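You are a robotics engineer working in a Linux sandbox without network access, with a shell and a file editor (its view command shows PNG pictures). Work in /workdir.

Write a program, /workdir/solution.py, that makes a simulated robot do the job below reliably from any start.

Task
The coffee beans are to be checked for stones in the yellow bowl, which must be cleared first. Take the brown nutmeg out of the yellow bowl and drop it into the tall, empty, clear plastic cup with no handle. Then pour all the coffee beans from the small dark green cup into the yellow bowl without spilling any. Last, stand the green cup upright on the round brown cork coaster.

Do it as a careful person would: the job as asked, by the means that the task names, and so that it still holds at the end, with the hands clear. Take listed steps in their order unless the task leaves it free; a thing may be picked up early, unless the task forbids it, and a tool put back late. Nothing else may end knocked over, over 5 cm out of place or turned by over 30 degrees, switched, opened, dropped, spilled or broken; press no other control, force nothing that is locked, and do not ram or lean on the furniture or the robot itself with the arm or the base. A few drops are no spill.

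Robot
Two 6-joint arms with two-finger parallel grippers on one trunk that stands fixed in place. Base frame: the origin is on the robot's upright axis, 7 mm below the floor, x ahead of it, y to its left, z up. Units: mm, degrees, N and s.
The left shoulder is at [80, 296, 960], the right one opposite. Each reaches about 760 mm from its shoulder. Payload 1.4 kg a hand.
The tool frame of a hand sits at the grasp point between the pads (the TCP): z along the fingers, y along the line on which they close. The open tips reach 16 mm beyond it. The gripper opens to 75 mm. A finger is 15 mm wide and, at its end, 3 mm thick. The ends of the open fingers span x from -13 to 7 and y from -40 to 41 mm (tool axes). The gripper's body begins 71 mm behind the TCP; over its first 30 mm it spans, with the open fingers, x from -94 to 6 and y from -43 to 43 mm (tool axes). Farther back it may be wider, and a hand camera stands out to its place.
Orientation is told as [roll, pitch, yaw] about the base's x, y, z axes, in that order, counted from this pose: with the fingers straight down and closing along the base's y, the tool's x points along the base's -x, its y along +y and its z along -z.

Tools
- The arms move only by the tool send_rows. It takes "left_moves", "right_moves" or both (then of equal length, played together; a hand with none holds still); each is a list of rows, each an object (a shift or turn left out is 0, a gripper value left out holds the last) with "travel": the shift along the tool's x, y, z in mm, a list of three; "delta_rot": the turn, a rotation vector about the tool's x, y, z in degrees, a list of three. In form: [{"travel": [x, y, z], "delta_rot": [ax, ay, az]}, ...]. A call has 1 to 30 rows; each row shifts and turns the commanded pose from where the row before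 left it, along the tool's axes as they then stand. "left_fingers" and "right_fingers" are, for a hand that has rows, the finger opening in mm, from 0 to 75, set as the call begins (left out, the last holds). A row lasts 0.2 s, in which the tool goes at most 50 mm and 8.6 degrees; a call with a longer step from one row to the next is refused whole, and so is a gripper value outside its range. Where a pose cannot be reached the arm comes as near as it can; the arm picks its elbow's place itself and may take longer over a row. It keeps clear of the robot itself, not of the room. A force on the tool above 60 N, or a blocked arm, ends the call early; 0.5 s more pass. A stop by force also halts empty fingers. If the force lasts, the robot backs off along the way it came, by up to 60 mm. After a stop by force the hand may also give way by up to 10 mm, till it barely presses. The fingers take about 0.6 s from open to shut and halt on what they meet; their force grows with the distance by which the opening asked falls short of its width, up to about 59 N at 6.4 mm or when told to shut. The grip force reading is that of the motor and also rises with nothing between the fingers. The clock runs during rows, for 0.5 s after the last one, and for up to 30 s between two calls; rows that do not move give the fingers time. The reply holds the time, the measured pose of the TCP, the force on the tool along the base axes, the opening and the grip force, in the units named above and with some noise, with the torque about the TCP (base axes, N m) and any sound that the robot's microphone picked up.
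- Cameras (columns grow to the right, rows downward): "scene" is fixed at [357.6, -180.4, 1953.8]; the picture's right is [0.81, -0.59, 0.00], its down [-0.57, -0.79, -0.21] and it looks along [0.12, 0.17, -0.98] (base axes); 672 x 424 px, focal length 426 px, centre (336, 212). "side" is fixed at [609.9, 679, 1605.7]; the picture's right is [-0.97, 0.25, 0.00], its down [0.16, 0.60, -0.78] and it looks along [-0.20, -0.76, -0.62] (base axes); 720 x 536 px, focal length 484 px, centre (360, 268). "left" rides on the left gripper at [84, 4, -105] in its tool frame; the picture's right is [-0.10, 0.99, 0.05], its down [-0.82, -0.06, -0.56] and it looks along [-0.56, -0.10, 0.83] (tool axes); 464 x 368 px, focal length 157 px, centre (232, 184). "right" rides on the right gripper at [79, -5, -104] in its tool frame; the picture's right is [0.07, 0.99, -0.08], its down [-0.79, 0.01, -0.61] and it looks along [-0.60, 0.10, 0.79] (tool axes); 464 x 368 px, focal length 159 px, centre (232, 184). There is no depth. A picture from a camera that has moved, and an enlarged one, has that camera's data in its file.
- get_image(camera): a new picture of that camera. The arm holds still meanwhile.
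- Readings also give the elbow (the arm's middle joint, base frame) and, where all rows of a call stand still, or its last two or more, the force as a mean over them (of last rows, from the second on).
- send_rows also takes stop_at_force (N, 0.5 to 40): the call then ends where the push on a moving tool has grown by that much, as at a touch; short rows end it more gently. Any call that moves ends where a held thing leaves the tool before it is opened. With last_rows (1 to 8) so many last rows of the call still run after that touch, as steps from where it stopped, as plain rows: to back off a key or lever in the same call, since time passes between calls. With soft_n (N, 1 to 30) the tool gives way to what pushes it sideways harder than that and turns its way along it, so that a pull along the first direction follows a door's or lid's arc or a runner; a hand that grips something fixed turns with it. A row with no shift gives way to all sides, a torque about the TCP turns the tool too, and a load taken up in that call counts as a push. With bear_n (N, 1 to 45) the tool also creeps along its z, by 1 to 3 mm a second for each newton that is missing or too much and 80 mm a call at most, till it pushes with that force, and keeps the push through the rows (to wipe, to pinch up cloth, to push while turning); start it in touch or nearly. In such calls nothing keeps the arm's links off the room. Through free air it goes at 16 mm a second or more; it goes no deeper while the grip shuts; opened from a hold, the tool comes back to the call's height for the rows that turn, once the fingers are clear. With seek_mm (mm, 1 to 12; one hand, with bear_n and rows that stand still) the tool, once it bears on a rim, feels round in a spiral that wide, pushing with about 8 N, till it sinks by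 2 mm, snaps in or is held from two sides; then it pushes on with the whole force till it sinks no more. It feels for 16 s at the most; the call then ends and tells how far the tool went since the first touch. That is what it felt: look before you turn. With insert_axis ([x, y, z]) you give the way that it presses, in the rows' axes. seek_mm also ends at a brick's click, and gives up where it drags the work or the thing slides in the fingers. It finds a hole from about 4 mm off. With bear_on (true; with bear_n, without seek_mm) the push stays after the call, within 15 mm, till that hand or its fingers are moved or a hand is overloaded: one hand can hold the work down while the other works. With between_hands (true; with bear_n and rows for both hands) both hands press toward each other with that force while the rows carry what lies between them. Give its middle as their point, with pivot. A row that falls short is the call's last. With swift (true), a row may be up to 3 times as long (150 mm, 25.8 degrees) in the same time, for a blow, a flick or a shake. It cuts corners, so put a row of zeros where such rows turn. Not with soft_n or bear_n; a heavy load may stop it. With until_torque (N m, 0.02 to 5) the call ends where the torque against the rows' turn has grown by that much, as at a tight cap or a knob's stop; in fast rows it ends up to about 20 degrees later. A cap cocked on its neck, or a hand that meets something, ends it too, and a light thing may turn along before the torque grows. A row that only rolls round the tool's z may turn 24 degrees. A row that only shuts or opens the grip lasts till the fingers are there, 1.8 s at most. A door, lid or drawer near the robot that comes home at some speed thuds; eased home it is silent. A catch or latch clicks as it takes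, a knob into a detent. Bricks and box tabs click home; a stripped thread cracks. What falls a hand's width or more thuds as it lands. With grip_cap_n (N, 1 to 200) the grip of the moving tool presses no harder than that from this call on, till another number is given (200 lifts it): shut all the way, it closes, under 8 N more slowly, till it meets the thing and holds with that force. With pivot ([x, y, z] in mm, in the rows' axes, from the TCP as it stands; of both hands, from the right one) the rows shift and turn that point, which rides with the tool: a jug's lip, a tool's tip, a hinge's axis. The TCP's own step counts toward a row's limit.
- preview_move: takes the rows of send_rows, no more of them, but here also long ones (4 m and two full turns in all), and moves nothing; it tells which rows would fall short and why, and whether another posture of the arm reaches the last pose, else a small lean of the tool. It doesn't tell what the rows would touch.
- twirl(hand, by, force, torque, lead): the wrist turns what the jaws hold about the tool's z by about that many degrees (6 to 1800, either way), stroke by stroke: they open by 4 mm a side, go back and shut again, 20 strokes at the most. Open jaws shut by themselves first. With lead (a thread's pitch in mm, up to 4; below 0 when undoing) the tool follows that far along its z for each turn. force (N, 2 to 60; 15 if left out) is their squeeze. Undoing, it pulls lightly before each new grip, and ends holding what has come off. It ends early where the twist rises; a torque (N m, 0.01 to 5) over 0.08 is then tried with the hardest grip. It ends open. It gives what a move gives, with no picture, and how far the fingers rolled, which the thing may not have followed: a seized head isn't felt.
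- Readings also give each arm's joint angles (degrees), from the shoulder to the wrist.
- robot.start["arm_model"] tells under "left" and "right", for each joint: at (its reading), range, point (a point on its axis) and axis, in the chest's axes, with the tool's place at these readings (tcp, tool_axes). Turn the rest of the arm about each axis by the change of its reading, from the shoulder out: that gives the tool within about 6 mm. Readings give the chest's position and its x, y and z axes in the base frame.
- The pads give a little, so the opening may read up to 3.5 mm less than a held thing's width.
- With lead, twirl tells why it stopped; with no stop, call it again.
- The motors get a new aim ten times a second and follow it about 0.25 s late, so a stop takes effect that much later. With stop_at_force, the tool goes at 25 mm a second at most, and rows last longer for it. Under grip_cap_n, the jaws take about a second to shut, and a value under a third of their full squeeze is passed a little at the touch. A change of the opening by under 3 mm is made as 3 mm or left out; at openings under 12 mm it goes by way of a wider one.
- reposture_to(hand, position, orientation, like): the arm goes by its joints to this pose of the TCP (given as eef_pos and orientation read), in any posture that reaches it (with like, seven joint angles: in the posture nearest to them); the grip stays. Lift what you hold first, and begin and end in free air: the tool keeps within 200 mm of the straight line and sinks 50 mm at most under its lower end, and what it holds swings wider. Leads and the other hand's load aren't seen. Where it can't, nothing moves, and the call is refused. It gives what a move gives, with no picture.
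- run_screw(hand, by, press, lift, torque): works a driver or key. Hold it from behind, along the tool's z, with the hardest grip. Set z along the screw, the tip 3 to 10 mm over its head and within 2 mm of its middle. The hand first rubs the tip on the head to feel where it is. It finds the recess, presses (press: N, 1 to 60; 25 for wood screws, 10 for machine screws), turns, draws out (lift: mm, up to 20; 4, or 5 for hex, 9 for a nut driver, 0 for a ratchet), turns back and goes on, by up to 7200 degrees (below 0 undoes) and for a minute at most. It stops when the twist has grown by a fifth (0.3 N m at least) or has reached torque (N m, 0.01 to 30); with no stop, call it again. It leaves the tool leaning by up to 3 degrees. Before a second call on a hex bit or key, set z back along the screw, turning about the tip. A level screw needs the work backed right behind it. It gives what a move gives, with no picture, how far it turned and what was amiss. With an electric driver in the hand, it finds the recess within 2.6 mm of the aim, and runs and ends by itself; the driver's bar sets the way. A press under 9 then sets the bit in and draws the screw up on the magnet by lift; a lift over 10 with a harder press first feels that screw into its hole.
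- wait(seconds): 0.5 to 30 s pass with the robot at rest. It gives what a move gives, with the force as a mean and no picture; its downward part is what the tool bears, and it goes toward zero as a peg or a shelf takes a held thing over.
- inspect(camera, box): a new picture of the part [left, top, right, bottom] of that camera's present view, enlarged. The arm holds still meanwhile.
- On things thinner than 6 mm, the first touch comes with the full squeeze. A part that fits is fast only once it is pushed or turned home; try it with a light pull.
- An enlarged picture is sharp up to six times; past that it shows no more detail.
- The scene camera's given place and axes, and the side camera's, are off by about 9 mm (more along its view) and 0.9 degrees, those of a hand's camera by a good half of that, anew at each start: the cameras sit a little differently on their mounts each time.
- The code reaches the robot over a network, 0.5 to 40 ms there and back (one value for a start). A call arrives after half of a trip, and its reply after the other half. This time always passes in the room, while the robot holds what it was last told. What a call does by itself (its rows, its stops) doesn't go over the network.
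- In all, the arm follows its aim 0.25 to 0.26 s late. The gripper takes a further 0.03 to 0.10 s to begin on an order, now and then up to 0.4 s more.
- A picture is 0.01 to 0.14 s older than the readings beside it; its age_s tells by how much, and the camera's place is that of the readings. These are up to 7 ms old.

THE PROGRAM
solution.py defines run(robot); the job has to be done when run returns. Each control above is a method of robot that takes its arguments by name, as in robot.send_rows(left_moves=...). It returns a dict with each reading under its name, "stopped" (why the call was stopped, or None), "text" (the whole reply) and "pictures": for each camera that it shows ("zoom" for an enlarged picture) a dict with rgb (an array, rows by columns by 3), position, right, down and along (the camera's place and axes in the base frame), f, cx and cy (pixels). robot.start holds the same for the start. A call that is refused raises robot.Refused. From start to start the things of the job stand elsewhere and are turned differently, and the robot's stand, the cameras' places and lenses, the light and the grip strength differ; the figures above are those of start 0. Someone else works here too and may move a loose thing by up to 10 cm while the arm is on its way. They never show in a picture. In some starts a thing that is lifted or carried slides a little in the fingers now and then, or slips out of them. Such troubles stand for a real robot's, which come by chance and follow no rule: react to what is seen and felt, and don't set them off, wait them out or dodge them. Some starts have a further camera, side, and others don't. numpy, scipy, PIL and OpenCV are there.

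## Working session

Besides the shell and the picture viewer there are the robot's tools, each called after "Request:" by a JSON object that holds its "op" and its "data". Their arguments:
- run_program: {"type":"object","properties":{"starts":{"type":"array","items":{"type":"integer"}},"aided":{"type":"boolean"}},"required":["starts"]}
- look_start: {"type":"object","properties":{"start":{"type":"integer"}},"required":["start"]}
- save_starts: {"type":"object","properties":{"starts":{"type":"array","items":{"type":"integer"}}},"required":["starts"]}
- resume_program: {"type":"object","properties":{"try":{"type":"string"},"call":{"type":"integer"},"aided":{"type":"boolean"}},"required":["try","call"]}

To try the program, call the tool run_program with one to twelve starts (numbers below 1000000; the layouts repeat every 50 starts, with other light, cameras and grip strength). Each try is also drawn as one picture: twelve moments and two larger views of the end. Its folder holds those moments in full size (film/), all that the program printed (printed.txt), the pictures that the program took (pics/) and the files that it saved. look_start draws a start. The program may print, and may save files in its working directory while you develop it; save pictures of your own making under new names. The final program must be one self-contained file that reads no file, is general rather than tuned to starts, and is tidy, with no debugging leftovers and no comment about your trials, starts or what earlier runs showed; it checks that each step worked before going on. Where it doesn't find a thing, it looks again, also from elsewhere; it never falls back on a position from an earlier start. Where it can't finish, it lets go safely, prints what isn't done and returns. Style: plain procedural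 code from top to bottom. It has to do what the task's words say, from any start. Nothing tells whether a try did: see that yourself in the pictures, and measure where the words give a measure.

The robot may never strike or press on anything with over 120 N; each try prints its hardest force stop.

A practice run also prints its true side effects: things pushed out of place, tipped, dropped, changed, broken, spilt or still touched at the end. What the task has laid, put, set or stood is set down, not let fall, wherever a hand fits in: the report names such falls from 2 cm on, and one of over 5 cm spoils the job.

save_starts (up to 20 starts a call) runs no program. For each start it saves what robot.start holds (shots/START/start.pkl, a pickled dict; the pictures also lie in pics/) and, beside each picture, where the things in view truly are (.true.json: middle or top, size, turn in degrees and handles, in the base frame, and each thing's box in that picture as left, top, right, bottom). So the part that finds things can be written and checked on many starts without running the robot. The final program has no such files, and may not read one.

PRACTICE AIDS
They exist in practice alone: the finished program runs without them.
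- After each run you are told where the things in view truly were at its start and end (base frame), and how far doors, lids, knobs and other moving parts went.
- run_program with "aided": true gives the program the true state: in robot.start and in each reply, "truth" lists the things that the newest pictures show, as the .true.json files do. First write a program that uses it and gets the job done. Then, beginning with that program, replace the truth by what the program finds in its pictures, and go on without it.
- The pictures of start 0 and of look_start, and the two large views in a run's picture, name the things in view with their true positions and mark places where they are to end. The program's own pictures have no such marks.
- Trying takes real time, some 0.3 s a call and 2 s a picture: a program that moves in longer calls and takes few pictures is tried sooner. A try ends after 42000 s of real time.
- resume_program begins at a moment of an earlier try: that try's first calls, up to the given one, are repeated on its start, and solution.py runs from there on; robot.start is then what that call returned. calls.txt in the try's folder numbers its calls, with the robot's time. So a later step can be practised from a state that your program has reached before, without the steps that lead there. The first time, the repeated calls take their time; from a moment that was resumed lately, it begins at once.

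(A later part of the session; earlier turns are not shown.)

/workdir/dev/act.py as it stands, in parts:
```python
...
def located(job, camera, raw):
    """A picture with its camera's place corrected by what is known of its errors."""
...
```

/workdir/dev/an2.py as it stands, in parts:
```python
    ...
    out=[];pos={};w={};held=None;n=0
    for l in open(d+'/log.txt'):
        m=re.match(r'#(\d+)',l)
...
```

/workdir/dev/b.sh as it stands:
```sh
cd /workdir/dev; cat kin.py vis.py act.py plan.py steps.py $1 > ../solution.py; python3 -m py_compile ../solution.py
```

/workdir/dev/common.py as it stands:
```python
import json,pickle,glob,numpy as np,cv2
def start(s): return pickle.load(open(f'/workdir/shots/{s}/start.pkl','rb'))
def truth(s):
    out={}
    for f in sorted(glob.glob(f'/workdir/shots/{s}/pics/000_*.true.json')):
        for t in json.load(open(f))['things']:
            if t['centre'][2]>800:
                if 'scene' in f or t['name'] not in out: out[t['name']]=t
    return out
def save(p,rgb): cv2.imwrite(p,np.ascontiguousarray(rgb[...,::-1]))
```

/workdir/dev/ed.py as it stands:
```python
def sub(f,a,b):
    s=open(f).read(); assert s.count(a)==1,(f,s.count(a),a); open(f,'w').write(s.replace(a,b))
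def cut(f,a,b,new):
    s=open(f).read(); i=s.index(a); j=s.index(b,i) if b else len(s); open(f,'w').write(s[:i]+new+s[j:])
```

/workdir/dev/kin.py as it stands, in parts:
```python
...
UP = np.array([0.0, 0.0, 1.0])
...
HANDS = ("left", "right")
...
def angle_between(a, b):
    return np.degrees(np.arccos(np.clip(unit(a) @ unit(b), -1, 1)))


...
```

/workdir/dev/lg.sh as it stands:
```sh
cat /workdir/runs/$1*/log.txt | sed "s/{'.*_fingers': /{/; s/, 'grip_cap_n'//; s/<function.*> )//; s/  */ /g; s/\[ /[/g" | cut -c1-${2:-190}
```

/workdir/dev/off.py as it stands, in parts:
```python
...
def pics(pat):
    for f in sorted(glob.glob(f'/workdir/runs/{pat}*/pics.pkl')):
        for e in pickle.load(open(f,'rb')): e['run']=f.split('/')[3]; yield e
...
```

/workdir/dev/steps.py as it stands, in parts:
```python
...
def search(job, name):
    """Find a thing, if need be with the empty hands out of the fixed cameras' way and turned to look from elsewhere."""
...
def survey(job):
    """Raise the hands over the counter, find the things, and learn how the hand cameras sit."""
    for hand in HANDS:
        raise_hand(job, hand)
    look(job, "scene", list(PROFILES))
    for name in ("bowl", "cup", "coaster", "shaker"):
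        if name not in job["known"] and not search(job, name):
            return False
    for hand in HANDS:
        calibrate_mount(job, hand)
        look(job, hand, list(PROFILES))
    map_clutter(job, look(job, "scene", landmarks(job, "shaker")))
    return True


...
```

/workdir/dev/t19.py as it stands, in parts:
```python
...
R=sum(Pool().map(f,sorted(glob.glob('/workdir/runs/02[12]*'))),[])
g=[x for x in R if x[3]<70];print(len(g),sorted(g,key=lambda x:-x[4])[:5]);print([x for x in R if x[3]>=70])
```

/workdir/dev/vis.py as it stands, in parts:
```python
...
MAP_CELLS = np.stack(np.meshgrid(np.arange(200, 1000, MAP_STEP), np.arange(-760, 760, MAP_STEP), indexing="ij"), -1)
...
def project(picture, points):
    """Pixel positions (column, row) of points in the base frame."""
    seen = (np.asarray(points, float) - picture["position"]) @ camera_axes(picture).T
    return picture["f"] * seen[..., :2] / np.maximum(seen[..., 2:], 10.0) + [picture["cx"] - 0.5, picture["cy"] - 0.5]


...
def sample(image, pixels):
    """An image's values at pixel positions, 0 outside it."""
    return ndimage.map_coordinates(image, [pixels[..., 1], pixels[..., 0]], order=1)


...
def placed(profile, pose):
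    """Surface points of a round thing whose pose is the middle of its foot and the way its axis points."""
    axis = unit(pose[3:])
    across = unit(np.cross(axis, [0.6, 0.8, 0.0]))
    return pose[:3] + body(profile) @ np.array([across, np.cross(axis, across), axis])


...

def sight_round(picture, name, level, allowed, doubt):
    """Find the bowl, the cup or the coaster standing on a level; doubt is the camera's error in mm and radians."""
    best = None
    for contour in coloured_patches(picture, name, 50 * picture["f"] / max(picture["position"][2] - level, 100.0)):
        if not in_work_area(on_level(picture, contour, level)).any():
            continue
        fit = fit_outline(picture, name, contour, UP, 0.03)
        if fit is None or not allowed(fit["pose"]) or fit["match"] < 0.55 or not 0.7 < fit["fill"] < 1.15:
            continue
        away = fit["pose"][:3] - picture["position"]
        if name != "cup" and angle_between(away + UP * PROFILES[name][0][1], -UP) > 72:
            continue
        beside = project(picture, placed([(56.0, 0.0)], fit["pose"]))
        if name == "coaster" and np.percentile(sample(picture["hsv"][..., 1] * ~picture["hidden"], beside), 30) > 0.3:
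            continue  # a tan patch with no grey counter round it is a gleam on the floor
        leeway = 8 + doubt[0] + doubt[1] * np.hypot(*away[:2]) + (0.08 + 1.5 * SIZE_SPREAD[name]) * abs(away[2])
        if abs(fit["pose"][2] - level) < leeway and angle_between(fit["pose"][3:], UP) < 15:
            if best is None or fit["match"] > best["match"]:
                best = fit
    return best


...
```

Request:
{"op": "run_program", "data": {"starts": [1011,1013]}}

```text
start 1011: the program ran to its end; ended at 200 s after 184 calls; force stops 0; side effects: none; picture: runs/023_start1011/film.png
truly, at the start (base frame, mm): nutmeg middle [649.0, -94.0, 893.0], turned -87.0 degrees; shaker cup middle [513.0, -283.0, 955.0], turned 108.0 degrees; coffee bean cup middle [663.0, 77.0, 913.0], turned -62.0 degrees; yellow bowl middle [649.0, -94.0, 911.0], turned -87.0 degrees; coaster middle [518.0, 264.0, 883.0], turned -142.0 degrees; plate middle [540.0, 370.0, 668.0], turned -46.0 degrees; plate middle [540.0, 370.0, 662.0], turned 43.0 degrees; plate middle [540.0, 370.0, 656.0], turned -120.0 degrees; plate middle [540.0, 371.0, 650.0], turned -22.0 degrees; plate middle [540.0, 370.0, 644.0], turned 131.0 degrees; tall glass middle [502.0, 165.0, 648.0], turned -17.0 degrees; plate middle [540.0, 371.0, 639.0], turned -97.0 degrees; plate middle [540.0, 371.0, 633.0], turned 12.0 degrees; plate middle [540.0, 371.0, 628.0], turned -142.0 degrees; coffee tin middle [616.0, 475.0, 926.0], turned -69.0 degrees; glass middle [464.0, -124.0, 628.0], turned 61.0 degrees
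truly, at the end (base frame, mm): shaker cup middle [513.0, -283.0, 955.0], turned 108.0 degrees; coffee bean cup middle [491.0, 74.0, 913.0], turned -56.0 degrees; yellow bowl middle [649.0, -94.0, 911.0], turned -87.0 degrees; coaster middle [518.0, 264.0, 883.0], turned -142.0 degrees; microwave door middle [365.0, -667.0, 1106.0], turned to 0.0 degrees (shut 0.0, open 100.0); microwave time dial middle [114.0, -656.0, 1111.0], turned to -0.0 degrees (shut 0.0, open 330.0); microwave stop button middle [137.0, -664.0, 1015.0], slid to -0.0 (shut 0.0, open 2.0); microwave start button middle [93.0, -666.0, 1015.0], slid to -0.0 (shut 0.0, open 2.0); coffee tin middle [616.0, 475.0, 926.0], turned -69.0 degrees
truly, parts that move: microwave stop button slides from 0 (shut) to 2 (open) mm: -0 at the start, -0 to -0 on the way, -0 at the end; microwave door turns from 0 (shut) to 100 (open) degrees: 0 at the start, 0 to 0 on the way, 0 at the end; microwave start button slides from 0 (shut) to 2 (open) mm: -0 at the start, -0 to -0 on the way, -0 at the end; microwave time dial turns from 0 (shut) to 330 (open) degrees: -0 at the start, -0 to -0 on the way, -0 at the end; milk frother switch slides from 0 (shut) to 16 (open) mm: 0 at the start, 0 to 0 on the way, 0 at the end; coffee maker switch slides from 0 (shut) to 16 (open) mm: 0 at the start, 0 to 0 on the way, 0 at the end
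Not done: standing the green cup on the coaster

start 1013: the program ran to its end; ended at 125 s after 97 calls; force stops 0; side effects: none; picture: runs/023_start1013/film.png
truly, at the start (base frame, mm): nutmeg middle [576.0, 3.0, 884.0], turned -92.0 degrees; shaker cup middle [514.0, -233.0, 947.0], turned -49.0 degrees; coffee bean cup middle [551.0, 158.0, 905.0], turned 87.0 degrees; yellow bowl middle [576.0, 3.0, 903.0], turned -92.0 degrees; coaster middle [595.0, 279.0, 875.0], turned 118.0 degrees; tall glass middle [451.0, 227.0, 639.0], turned -58.0 degrees; glass middle [460.0, -273.0, 620.0], turned 109.0 degrees; ramekin middle [433.0, -394.0, 595.0], turned -83.0 degrees; glass middle [431.0, -172.0, 620.0], turned 93.0 degrees; plate middle [538.0, 378.0, 659.0], turned -51.0 degrees; plate middle [538.0, 378.0, 654.0], turned 38.0 degrees; plate middle [537.0, 378.0, 648.0], turned -125.0 degrees; plate middle [538.0, 379.0, 642.0], turned -27.0 degrees; plate middle [537.0, 378.0, 636.0], turned 126.0 degrees; plate middle [538.0, 378.0, 630.0], turned -102.0 degrees; plate middle [538.0, 378.0, 625.0], turned 7.0 degrees
truly, at the end (base frame, mm): nutmeg middle [504.0, -224.0, 884.0], turned -70.0 degrees; shaker cup middle [514.0, -233.0, 947.0], turned -49.0 degrees; coffee bean cup middle [598.0, 286.0, 911.0], turned 112.0 degrees; yellow bowl middle [576.0, 3.0, 903.0], turned -92.0 degrees; coaster middle [599.0, 278.0, 875.0], turned 118.0 degrees; microwave door middle [271.0, -640.0, 1098.0], turned to 0.0 degrees (shut 0.0, open 100.0)
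truly, parts that move: milk frother switch slides from 0 (shut) to 16 (open) mm: 0 at the start, 0 to 0 on the way, 0 at the end; microwave door turns from 0 (shut) to 100 (open) degrees: 0 at the start, 0 to 0 on the way, 0 at the end; coffee maker switch slides from 0 (shut) to 16 (open) mm: 0 at the start, 0 to 0 on the way, 0 at the end
```

```bash
cd /workdir/dev && python3 an2.py 023; sh lg.sh 023_start1013 130 | sed -n '/^#24/,/^#42/p' | sed 's/ err .*//'
```

```text
1011 | #53 nutmeg_in_shaker()=F; #63 find(nutmeg)=N; takeLr; takeLp; pour; #135 find(coaster)=N; #137 coaster jump 332; #184 stand_cup()=F
1013 | takeLp; #68 w67.6>65.5; #75 w64.5>63.4; pour; #84 w63.4>62.5; #86 slid[14,-11,0,0]; off10
#24 r t19 n2 [270 -299 1098] e [0 1 -2] q [0 -22 95 80 90 0] F 2 w 49.9 50 
#25 r t24 n24 [562 4 1006] e [0 0 1] q [36 50 35 54 113 25] F 3 w 49.9 
 == travel (right,[560.3 0.2 1006.2],arr) -> True 0.3s
#26 LOOK scene bowl(0.76)[580.2 7.5]x0.999 cup(0.95)[555.2 163.1]x0.995 coaster(0.99)[600.1 283.9]x1.014 shaker(0.54)[519.3 -227.8
#27 LOOK right nutmeg(0.94)[578.3 6.2]x1.000 bowl(0.80)[579.2 6.1]x0.998 cup(0.99)[554.5 161.8]x0.994 z 873.8
 == approach (right,nutmeg,f) -> {cost:26.60,goal:([572.5 6.1 896.4],arr),start:([568.3 3.6 1006.4],arr)} 0.7s
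#28 r t26 n4 [573 5 936] e [0 2 -3] q [35 49 54 36 113 25] F 3 w 49.9 
#29 LOOK scene bowl(0.62)[579.7 6.3]x0.998 cup(0.94)[555. 161.8]x0.995 coaster(1.00)[600.2 282.6]x1.011 shaker(0.57)[519.2 -228.6]
#30 LOOK right cup(0.79)[555.9 161.1]x0.995 z 874.2
 == shift_seen (right,nutmeg) -> 2.82 0.5s
#31 r t28 n3 [574 2 916] e [0 0 0] q [35 49 58 32 112 25] F 5 w 49.9 
#32 r t29 n4 [576 1 896] e [1 0 2] q [35 49 62 28 112 25] F 3 w 49.9 
#33 r t32 n5 [576 1 893] e [1 0 -1] q [35 49 63 26 112 25] F 5 w 26.7 0 
#34 r t33 n3 [577 0 919] e [1 -1 1] q [34 49 57 32 112 25] F 3 w 26.7 
#35 r t34 n5 [570 -1 1005] e [1 0 1] q [35 52 32 55 112 25] F 6 w 26.7 
 == take_nutmeg (right,87.36) -> True 1.3s
#36 LOOK scene shaker(0.78)[519.2 -228.8]x1.000 z 874.2
 == find (shaker) -> . 0.3s
#37 r t38 n15 [515 -233 1081] e [0 -1 1] q [14 18 67 56 112 26] F 7 w 26.6 
 == travel (right,[514. -226.8 1082.9],arr) -> True 0.3s
#38 LOOK scene shaker(0.77)[518.7 -229. ]x1.000 bowl(0.99)[579.5 6.4]x0.998 z 874.1
#39 LOOK right z 874.1
 == approach (right,shaker,f) -> {cost:16.26,goal:([513.5 -227. 1032.9],arr),start:([513.5 -227. 1082.9],arr)} 0.7s
#40 r t40 n1 [515 -233 1081] e [0 -2 1] q [14 18 67 56 112 26] F 5 w 26.6 
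#41 r t41 n6 [515 -233 1030] e [0 -1 0] q [14 16 82 44 112 26] F 5 w 26.6 
#42 r t44 n4 [515 -232 1029] e [0 0 -1] q [14 16 82 44 112 26] F 0 w 41.5 42 ['heard: thud'] 
```

```bash
cd /workdir/dev && sh lg.sh 023_start1011 130 | sed -n '/^#136/,/^#162/p' | sed 's/ err .*//' | grep -v "travel\| e \[" | head -24; python3 - <<'E'
exec(open('off.py').read())
P=list(pics('023_start1011'));e=P[0];job=P[-1]['job']
im=e['pic']['rgb'].copy();p=located(job,'scene',e['pic'])
cv2.circle(im,tuple(project(p,[324,540,880]).astype(int)),25,(0,0,255),2)
for top,g in job['clutter'][:1]:
    for q in project(p,np.c_[MAP_CELLS[g==0],np.full((g==0).sum(),877)]).astype(int): cv2.circle(im,tuple(q),0,(255,0,255))
save('m.png',im)
E
```

```text
#137 LOOK scene coaster(0.98)[509.4 265.6]x0.993 z 877.4
 == find (coaster) -> . 0.3s
 == choose_stopover (left,[-34.4 0. 40.7 0.7 0. -0.7],list16) -> (inf,[488. 80. 877.4]) 1.6s
#139 LOOK scene bowl(0.99)[642.4 -92.4]x0.994 shaker(0.72)[507.5 -281.1]x1.000 z 877.3
#140 LOOK left coaster(0.99)[509.2 265.6]x0.994 z 877.3
 == measure_held_cup () -> True [-32.5 0. 39. 39.4 0. -41.2] 0.1s
 == approach (left,bowl,f) -> {cost:10.02,goal:([485.3 77.8 928. ],arr),start:([405.3 118.9 968. ],arr)} 0.7s
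#149 LOOK left cup(0.92)[483.4 78. ]x0.992 bowl(0.94)[642. -91.8]x0.995 coaster(0.98)[509.8 264.3]x1.004 z 877.4
 == lower_and_let_go (0.00) -> True 0.2s
 == set_cup_down ([488. 80. 877.4]) -> True 0.8s
#153 LOOK scene cup(0.85)[485.8 74.8]x0.993 bowl(1.01)[641.5 -92.1]x0.993 coaster(0.98)[508.8 265. ]x1.008 z 877.6
 == find (cup) -> . 0.2s
#154 LOOK scene cup(0.81)[485.4 76.3]x0.994 bowl(0.68)[641.7 -92.4]x0.993 coaster(1.03)[509. 264.8]x1.008 z 877.6
#155 LOOK side cup(0.91)[484.2 74.5]x0.997 bowl(0.88)[642.4 -91.4]x0.993 z 878.0
#156 LOOK scene coaster(0.99)[508.5 264.5]x1.006 cup(0.86)[485.6 74.8]x0.997 z 878.1
 == find (coaster) -> . 0.2s
 == off_centre () -> 191.13 0.6s
 == choose_grip (list16) -> None 0.0s
 == choose_grip (list16) -> (5.59,right,[32.3 0. 34.4 -0.7 0. -0.7]) 0.0s
 == choose_stopover (right,[32.3 0. 34.4 -0.7 0. -0.7],list16) -> (inf,[488. 80. 878.1]) 1.6s
#157 LOOK scene cup(0.85)[485.9 75.5]x0.998 bowl(1.02)[642.1 -92.2]x0.993 coaster(0.98)[508.3 264.4]x1.007 z 878.1
 == find (cup) -> . 0.2s
#158 LOOK scene cup(0.83)[485.4 75.5]x0.998 bowl(0.67)[642.3 -92.2]x0.993 coaster(1.02)[508.7 264.6]x1.007 z 878.1
#159 LOOK side cup(0.92)[484.9 74.7]x0.999 bowl(0.87)[642.7 -91.6]x0.993 z 878.2
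```

View /workdir/dev/m.png

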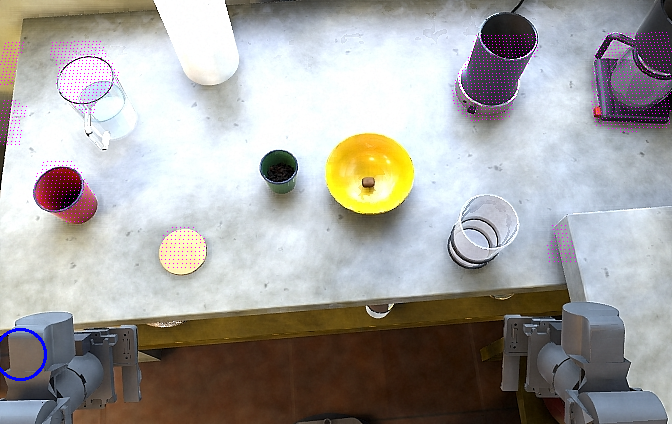

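```bash
cd /workdir/dev && python3 - <<'E'
from ed import *
sub('vis.py','''        beside = project(picture, placed([(56.0, 0.0)], fit["pose"]))
        if name == "coaster" and np.percentile(sample(picture["hsv"][..., 1] * ~picture["hidden"], beside), 30) > 0.3:
            continue  # a tan patch with no grey counter round it is a gleam on the floor
''','''        if name == "coaster" and grey_share(picture, placed([(56.0, 0.0)], fit["pose"])) < 0.3:
            continue  # a tan patch with no counter round it belongs to the floor or the furniture
''')
sub('vis.py','''def sight_round(''','''def grey_share(picture, points):
    """The share of some points at which the picture shows the counter's grey."""
    grey = (picture["hsv"][..., 1] < 0.24) & (picture["hsv"][..., 2] > 0.24) & ~picture["hidden"]
    return sample(grey.astype(np.float32), project(picture, points)).mean()


def sight_round(''')
s=open('t19.py').read()
import re
s=re.sub(r'v=np.percentile.*','v=grey_share(p,placed([(56.,0.)],fit["pose"]))\n                if angle_between(fit["pose"][:3]-p["position"],-UP)>72 or (e["cam"] in HANDS and p["f"]>200): continue',s).replace('key=lambda x:-x[4])[:5]','key=lambda x:x[4])[:14]')
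open('t19.py','w').write(s)
E
OMP_NUM_THREADS=1 python3 t19.py | sed "s/'//g; s/, /,/g"
```

```text
403 [(1002,47,left,5,0.0),(1004,105,right,23,0.02),(1004,100,right,9,0.15),(1015,46,left,6,0.17),(1018,64,scene,2,0.17),(1007,58,left,21,0.18),(1011,67,scene,4,0.2),(1004,35,right,6,0.21),(1017,51,scene,2,0.21),(1007,22,right,29,0.22),(1010,83,scene,5,0.25),(1022,102,scene,4,0.25),(1023,74,scene,1,0.25),(1024,51,left,10,0.25)]
[(1005,19,right,120,0.67),(1011,3,scene,319,0.0),(1011,4,scene,331,0.0),(1011,135,left,215,0.49),(1013,52,scene,376,0.0),(1013,55,scene,373,0.0),(1017,82,left,224,0.14),(1020,14,right,74,0.7),(1021,103,left,225,0.51),(1022,14,right,457,0.34),(1022,77,left,286,0.56),(1022,105,left,270,0.41),(1023,14,left,144,0.62),(1023,19,right,108,0.81)]
```

```bash
cd /workdir/dev && python3 - <<'E'
from ed import *
sub('vis.py','fit["pose"])) < 0.3:','fit["pose"])) < 0.15:')
sub('steps.py','if name not in job["known"] and not search(job, name):','if not search(job, name):')
import glob,re
for d in sorted(glob.glob('/workdir/runs/0[12][0-37-9]*')):
    if d.split('/')[-1]<'017':continue
    out=[];on=False
    for l in open(d+'/log.txt'):
        m=re.match(r'#\d+ ([lr]) t(\d+) n(\d+) .* w ([\d.]+) (\d*)',l)
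        if not m: continue
        w=float(m[4])
        if m[5]=='0' and w>15: on=True;t0=int(m[2]);last=w;out.append(f'|{m[1]}{w}')
        elif m[5]: on=False
        elif on and abs(w-last)>.25: out.append(f'{int(m[2])-t0}s{w-last:+.1f}');last=w
    if any(o[0]!='|' for o in out): print(d[-4:],' '.join(out))
E
```

```text
t215 |r25.7 |l67.6 6s-1.2
t240 |r26.5 |l69.4 |r67.5 6s-0.4 8s+0.4 10s-0.4 |l70.6 |l70.2
t247 |r24.6 |l65.3 1s-1.1 32s-2.1 |l68.3 7s-0.9
t249 |r24.0 |l68.3 7s-0.8 |l67.2 6s-1.3 42s-1.1 |l68.3 8s-1.1
t305 |r24.6 |l68.9 6s-1.1 19s-0.6 73s-1.3 84s-1.0 92s-0.6
1012 |r27.6 |r65.5 |l68.1 6s-0.7
1000 |r25.8 |l67.7 6s-1.4 8s+0.3 10s-0.3 39s-0.7 |l69.0
1002 |r29.5 |l67.3 23s-1.4 35s-0.7 40s-0.8 48s-1.8 53s-1.0
1004 |r26.2 |r66.6 |r68.2 6s-0.4 8s+0.4 10s-0.4 |r69.1
1006 |r24.6 |l68.3 6s-0.3 8s+0.3 10s-0.3 23s-0.8 39s-0.8
1009 |r27.8 |l65.9 23s-0.3
1011 |r24.1 |l68.7 |l69.1 63s-0.3
1014 |r24.2 |l67.1 1s+0.7 7s-1.8 31s-0.6 36s-1.6
1015 |r25.9 1s+0.4 3s-0.4 |l68.0 6s-1.0 8s-0.8 10s-0.3 24s-1.1 31s-0.7
1018 |r26.7 |l65.6 6s-0.9 23s-0.5 26s-0.6 30s-0.7 35s-1.1 44s-1.4
1020 |r26.2 |l65.4 5s-1.5 35s-1.7 52s-1.0
1021 |r24.0 |l68.4 7s+0.9 18s-1.5 45s-0.9
1023 |r24.6 |l68.0 16s-0.9 35s-1.3
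1024 |r28.6 |l65.8 6s-0.3 8s+0.3 10s-0.3
1011 |r24.1 |l68.7 |l68.5 44s-26.4 49s+26.4
1013 |r26.7 |l67.6 9s-2.1 25s-0.5 30s-0.5 34s-1.1 42s-0.9
```

```bash
cd /workdir/dev && sh b.sh harness.py && python3 -m pyflakes ../solution.py 2>/dev/null | head -5
```

```text
(no output)
```

Request:
{"op": "run_program", "data": {"starts": [1011]}}

```text
start 1011: the program ran to its end; ended at 166 s after 143 calls; force stops 0; side effects: none; picture: runs/024_start1011/film.png
truly, at the start (base frame, mm): nutmeg middle [649.0, -94.0, 893.0], turned -87.0 degrees; shaker cup middle [513.0, -283.0, 955.0], turned 108.0 degrees; coffee bean cup middle [663.0, 77.0, 913.0], turned -62.0 degrees; yellow bowl middle [649.0, -94.0, 911.0], turned -87.0 degrees; coaster middle [518.0, 264.0, 883.0], turned -142.0 degrees; plate middle [540.0, 370.0, 668.0], turned -46.0 degrees; plate middle [540.0, 370.0, 662.0], turned 43.0 degrees; plate middle [540.0, 370.0, 656.0], turned -120.0 degrees; plate middle [540.0, 371.0, 650.0], turned -22.0 degrees; plate middle [540.0, 370.0, 644.0], turned 131.0 degrees; tall glass middle [502.0, 165.0, 648.0], turned -17.0 degrees; plate middle [540.0, 371.0, 639.0], turned -97.0 degrees; plate middle [540.0, 371.0, 633.0], turned 12.0 degrees; plate middle [540.0, 371.0, 628.0], turned -142.0 degrees; coffee tin middle [616.0, 475.0, 926.0], turned -69.0 degrees; glass middle [464.0, -124.0, 628.0], turned 61.0 degrees
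truly, at the end (base frame, mm): nutmeg middle [499.0, -290.0, 893.0], turned -156.0 degrees; shaker cup middle [513.0, -283.0, 955.0], turned 108.0 degrees; coffee bean cup middle [517.0, 267.0, 919.0], turned -46.0 degrees; yellow bowl middle [649.0, -94.0, 911.0], turned -87.0 degrees; coaster middle [518.0, 264.0, 883.0], turned -142.0 degrees; microwave door middle [365.0, -667.0, 1106.0], turned to 0.0 degrees (shut 0.0, open 100.0); microwave time dial middle [114.0, -656.0, 1111.0], turned to -0.0 degrees (shut 0.0, open 330.0); microwave stop button middle [137.0, -664.0, 1015.0], slid to -0.0 (shut 0.0, open 2.0); microwave start button middle [93.0, -666.0, 1015.0], slid to -0.0 (shut 0.0, open 2.0); coffee tin middle [616.0, 475.0, 926.0], turned -69.0 degrees
truly, parts that move: microwave stop button slides from 0 (shut) to 2 (open) mm: -0 at the start, -0 to -0 on the way, -0 at the end; microwave door turns from 0 (shut) to 100 (open) degrees: 0 at the start, 0 to 0 on the way, 0 at the end; microwave start button slides from 0 (shut) to 2 (open) mm: -0 at the start, -0 to -0 on the way, -0 at the end; microwave time dial turns from 0 (shut) to 330 (open) degrees: -0 at the start, -0 to -0 on the way, -0 at the end; milk frother switch slides from 0 (shut) to 16 (open) mm: 0 at the start, 0 to 0 on the way, 0 at the end; coffee maker switch slides from 0 (shut) to 16 (open) mm: 0 at the start, 0 to 0 on the way, 0 at the end
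```

```bash
cd /workdir/dev && python3 an2.py 024
```

```text
1011 | #59 nutmeg_in_shaker()=F; #69 find(nutmeg)=N; takeLr; takeLp; pour; off6
```

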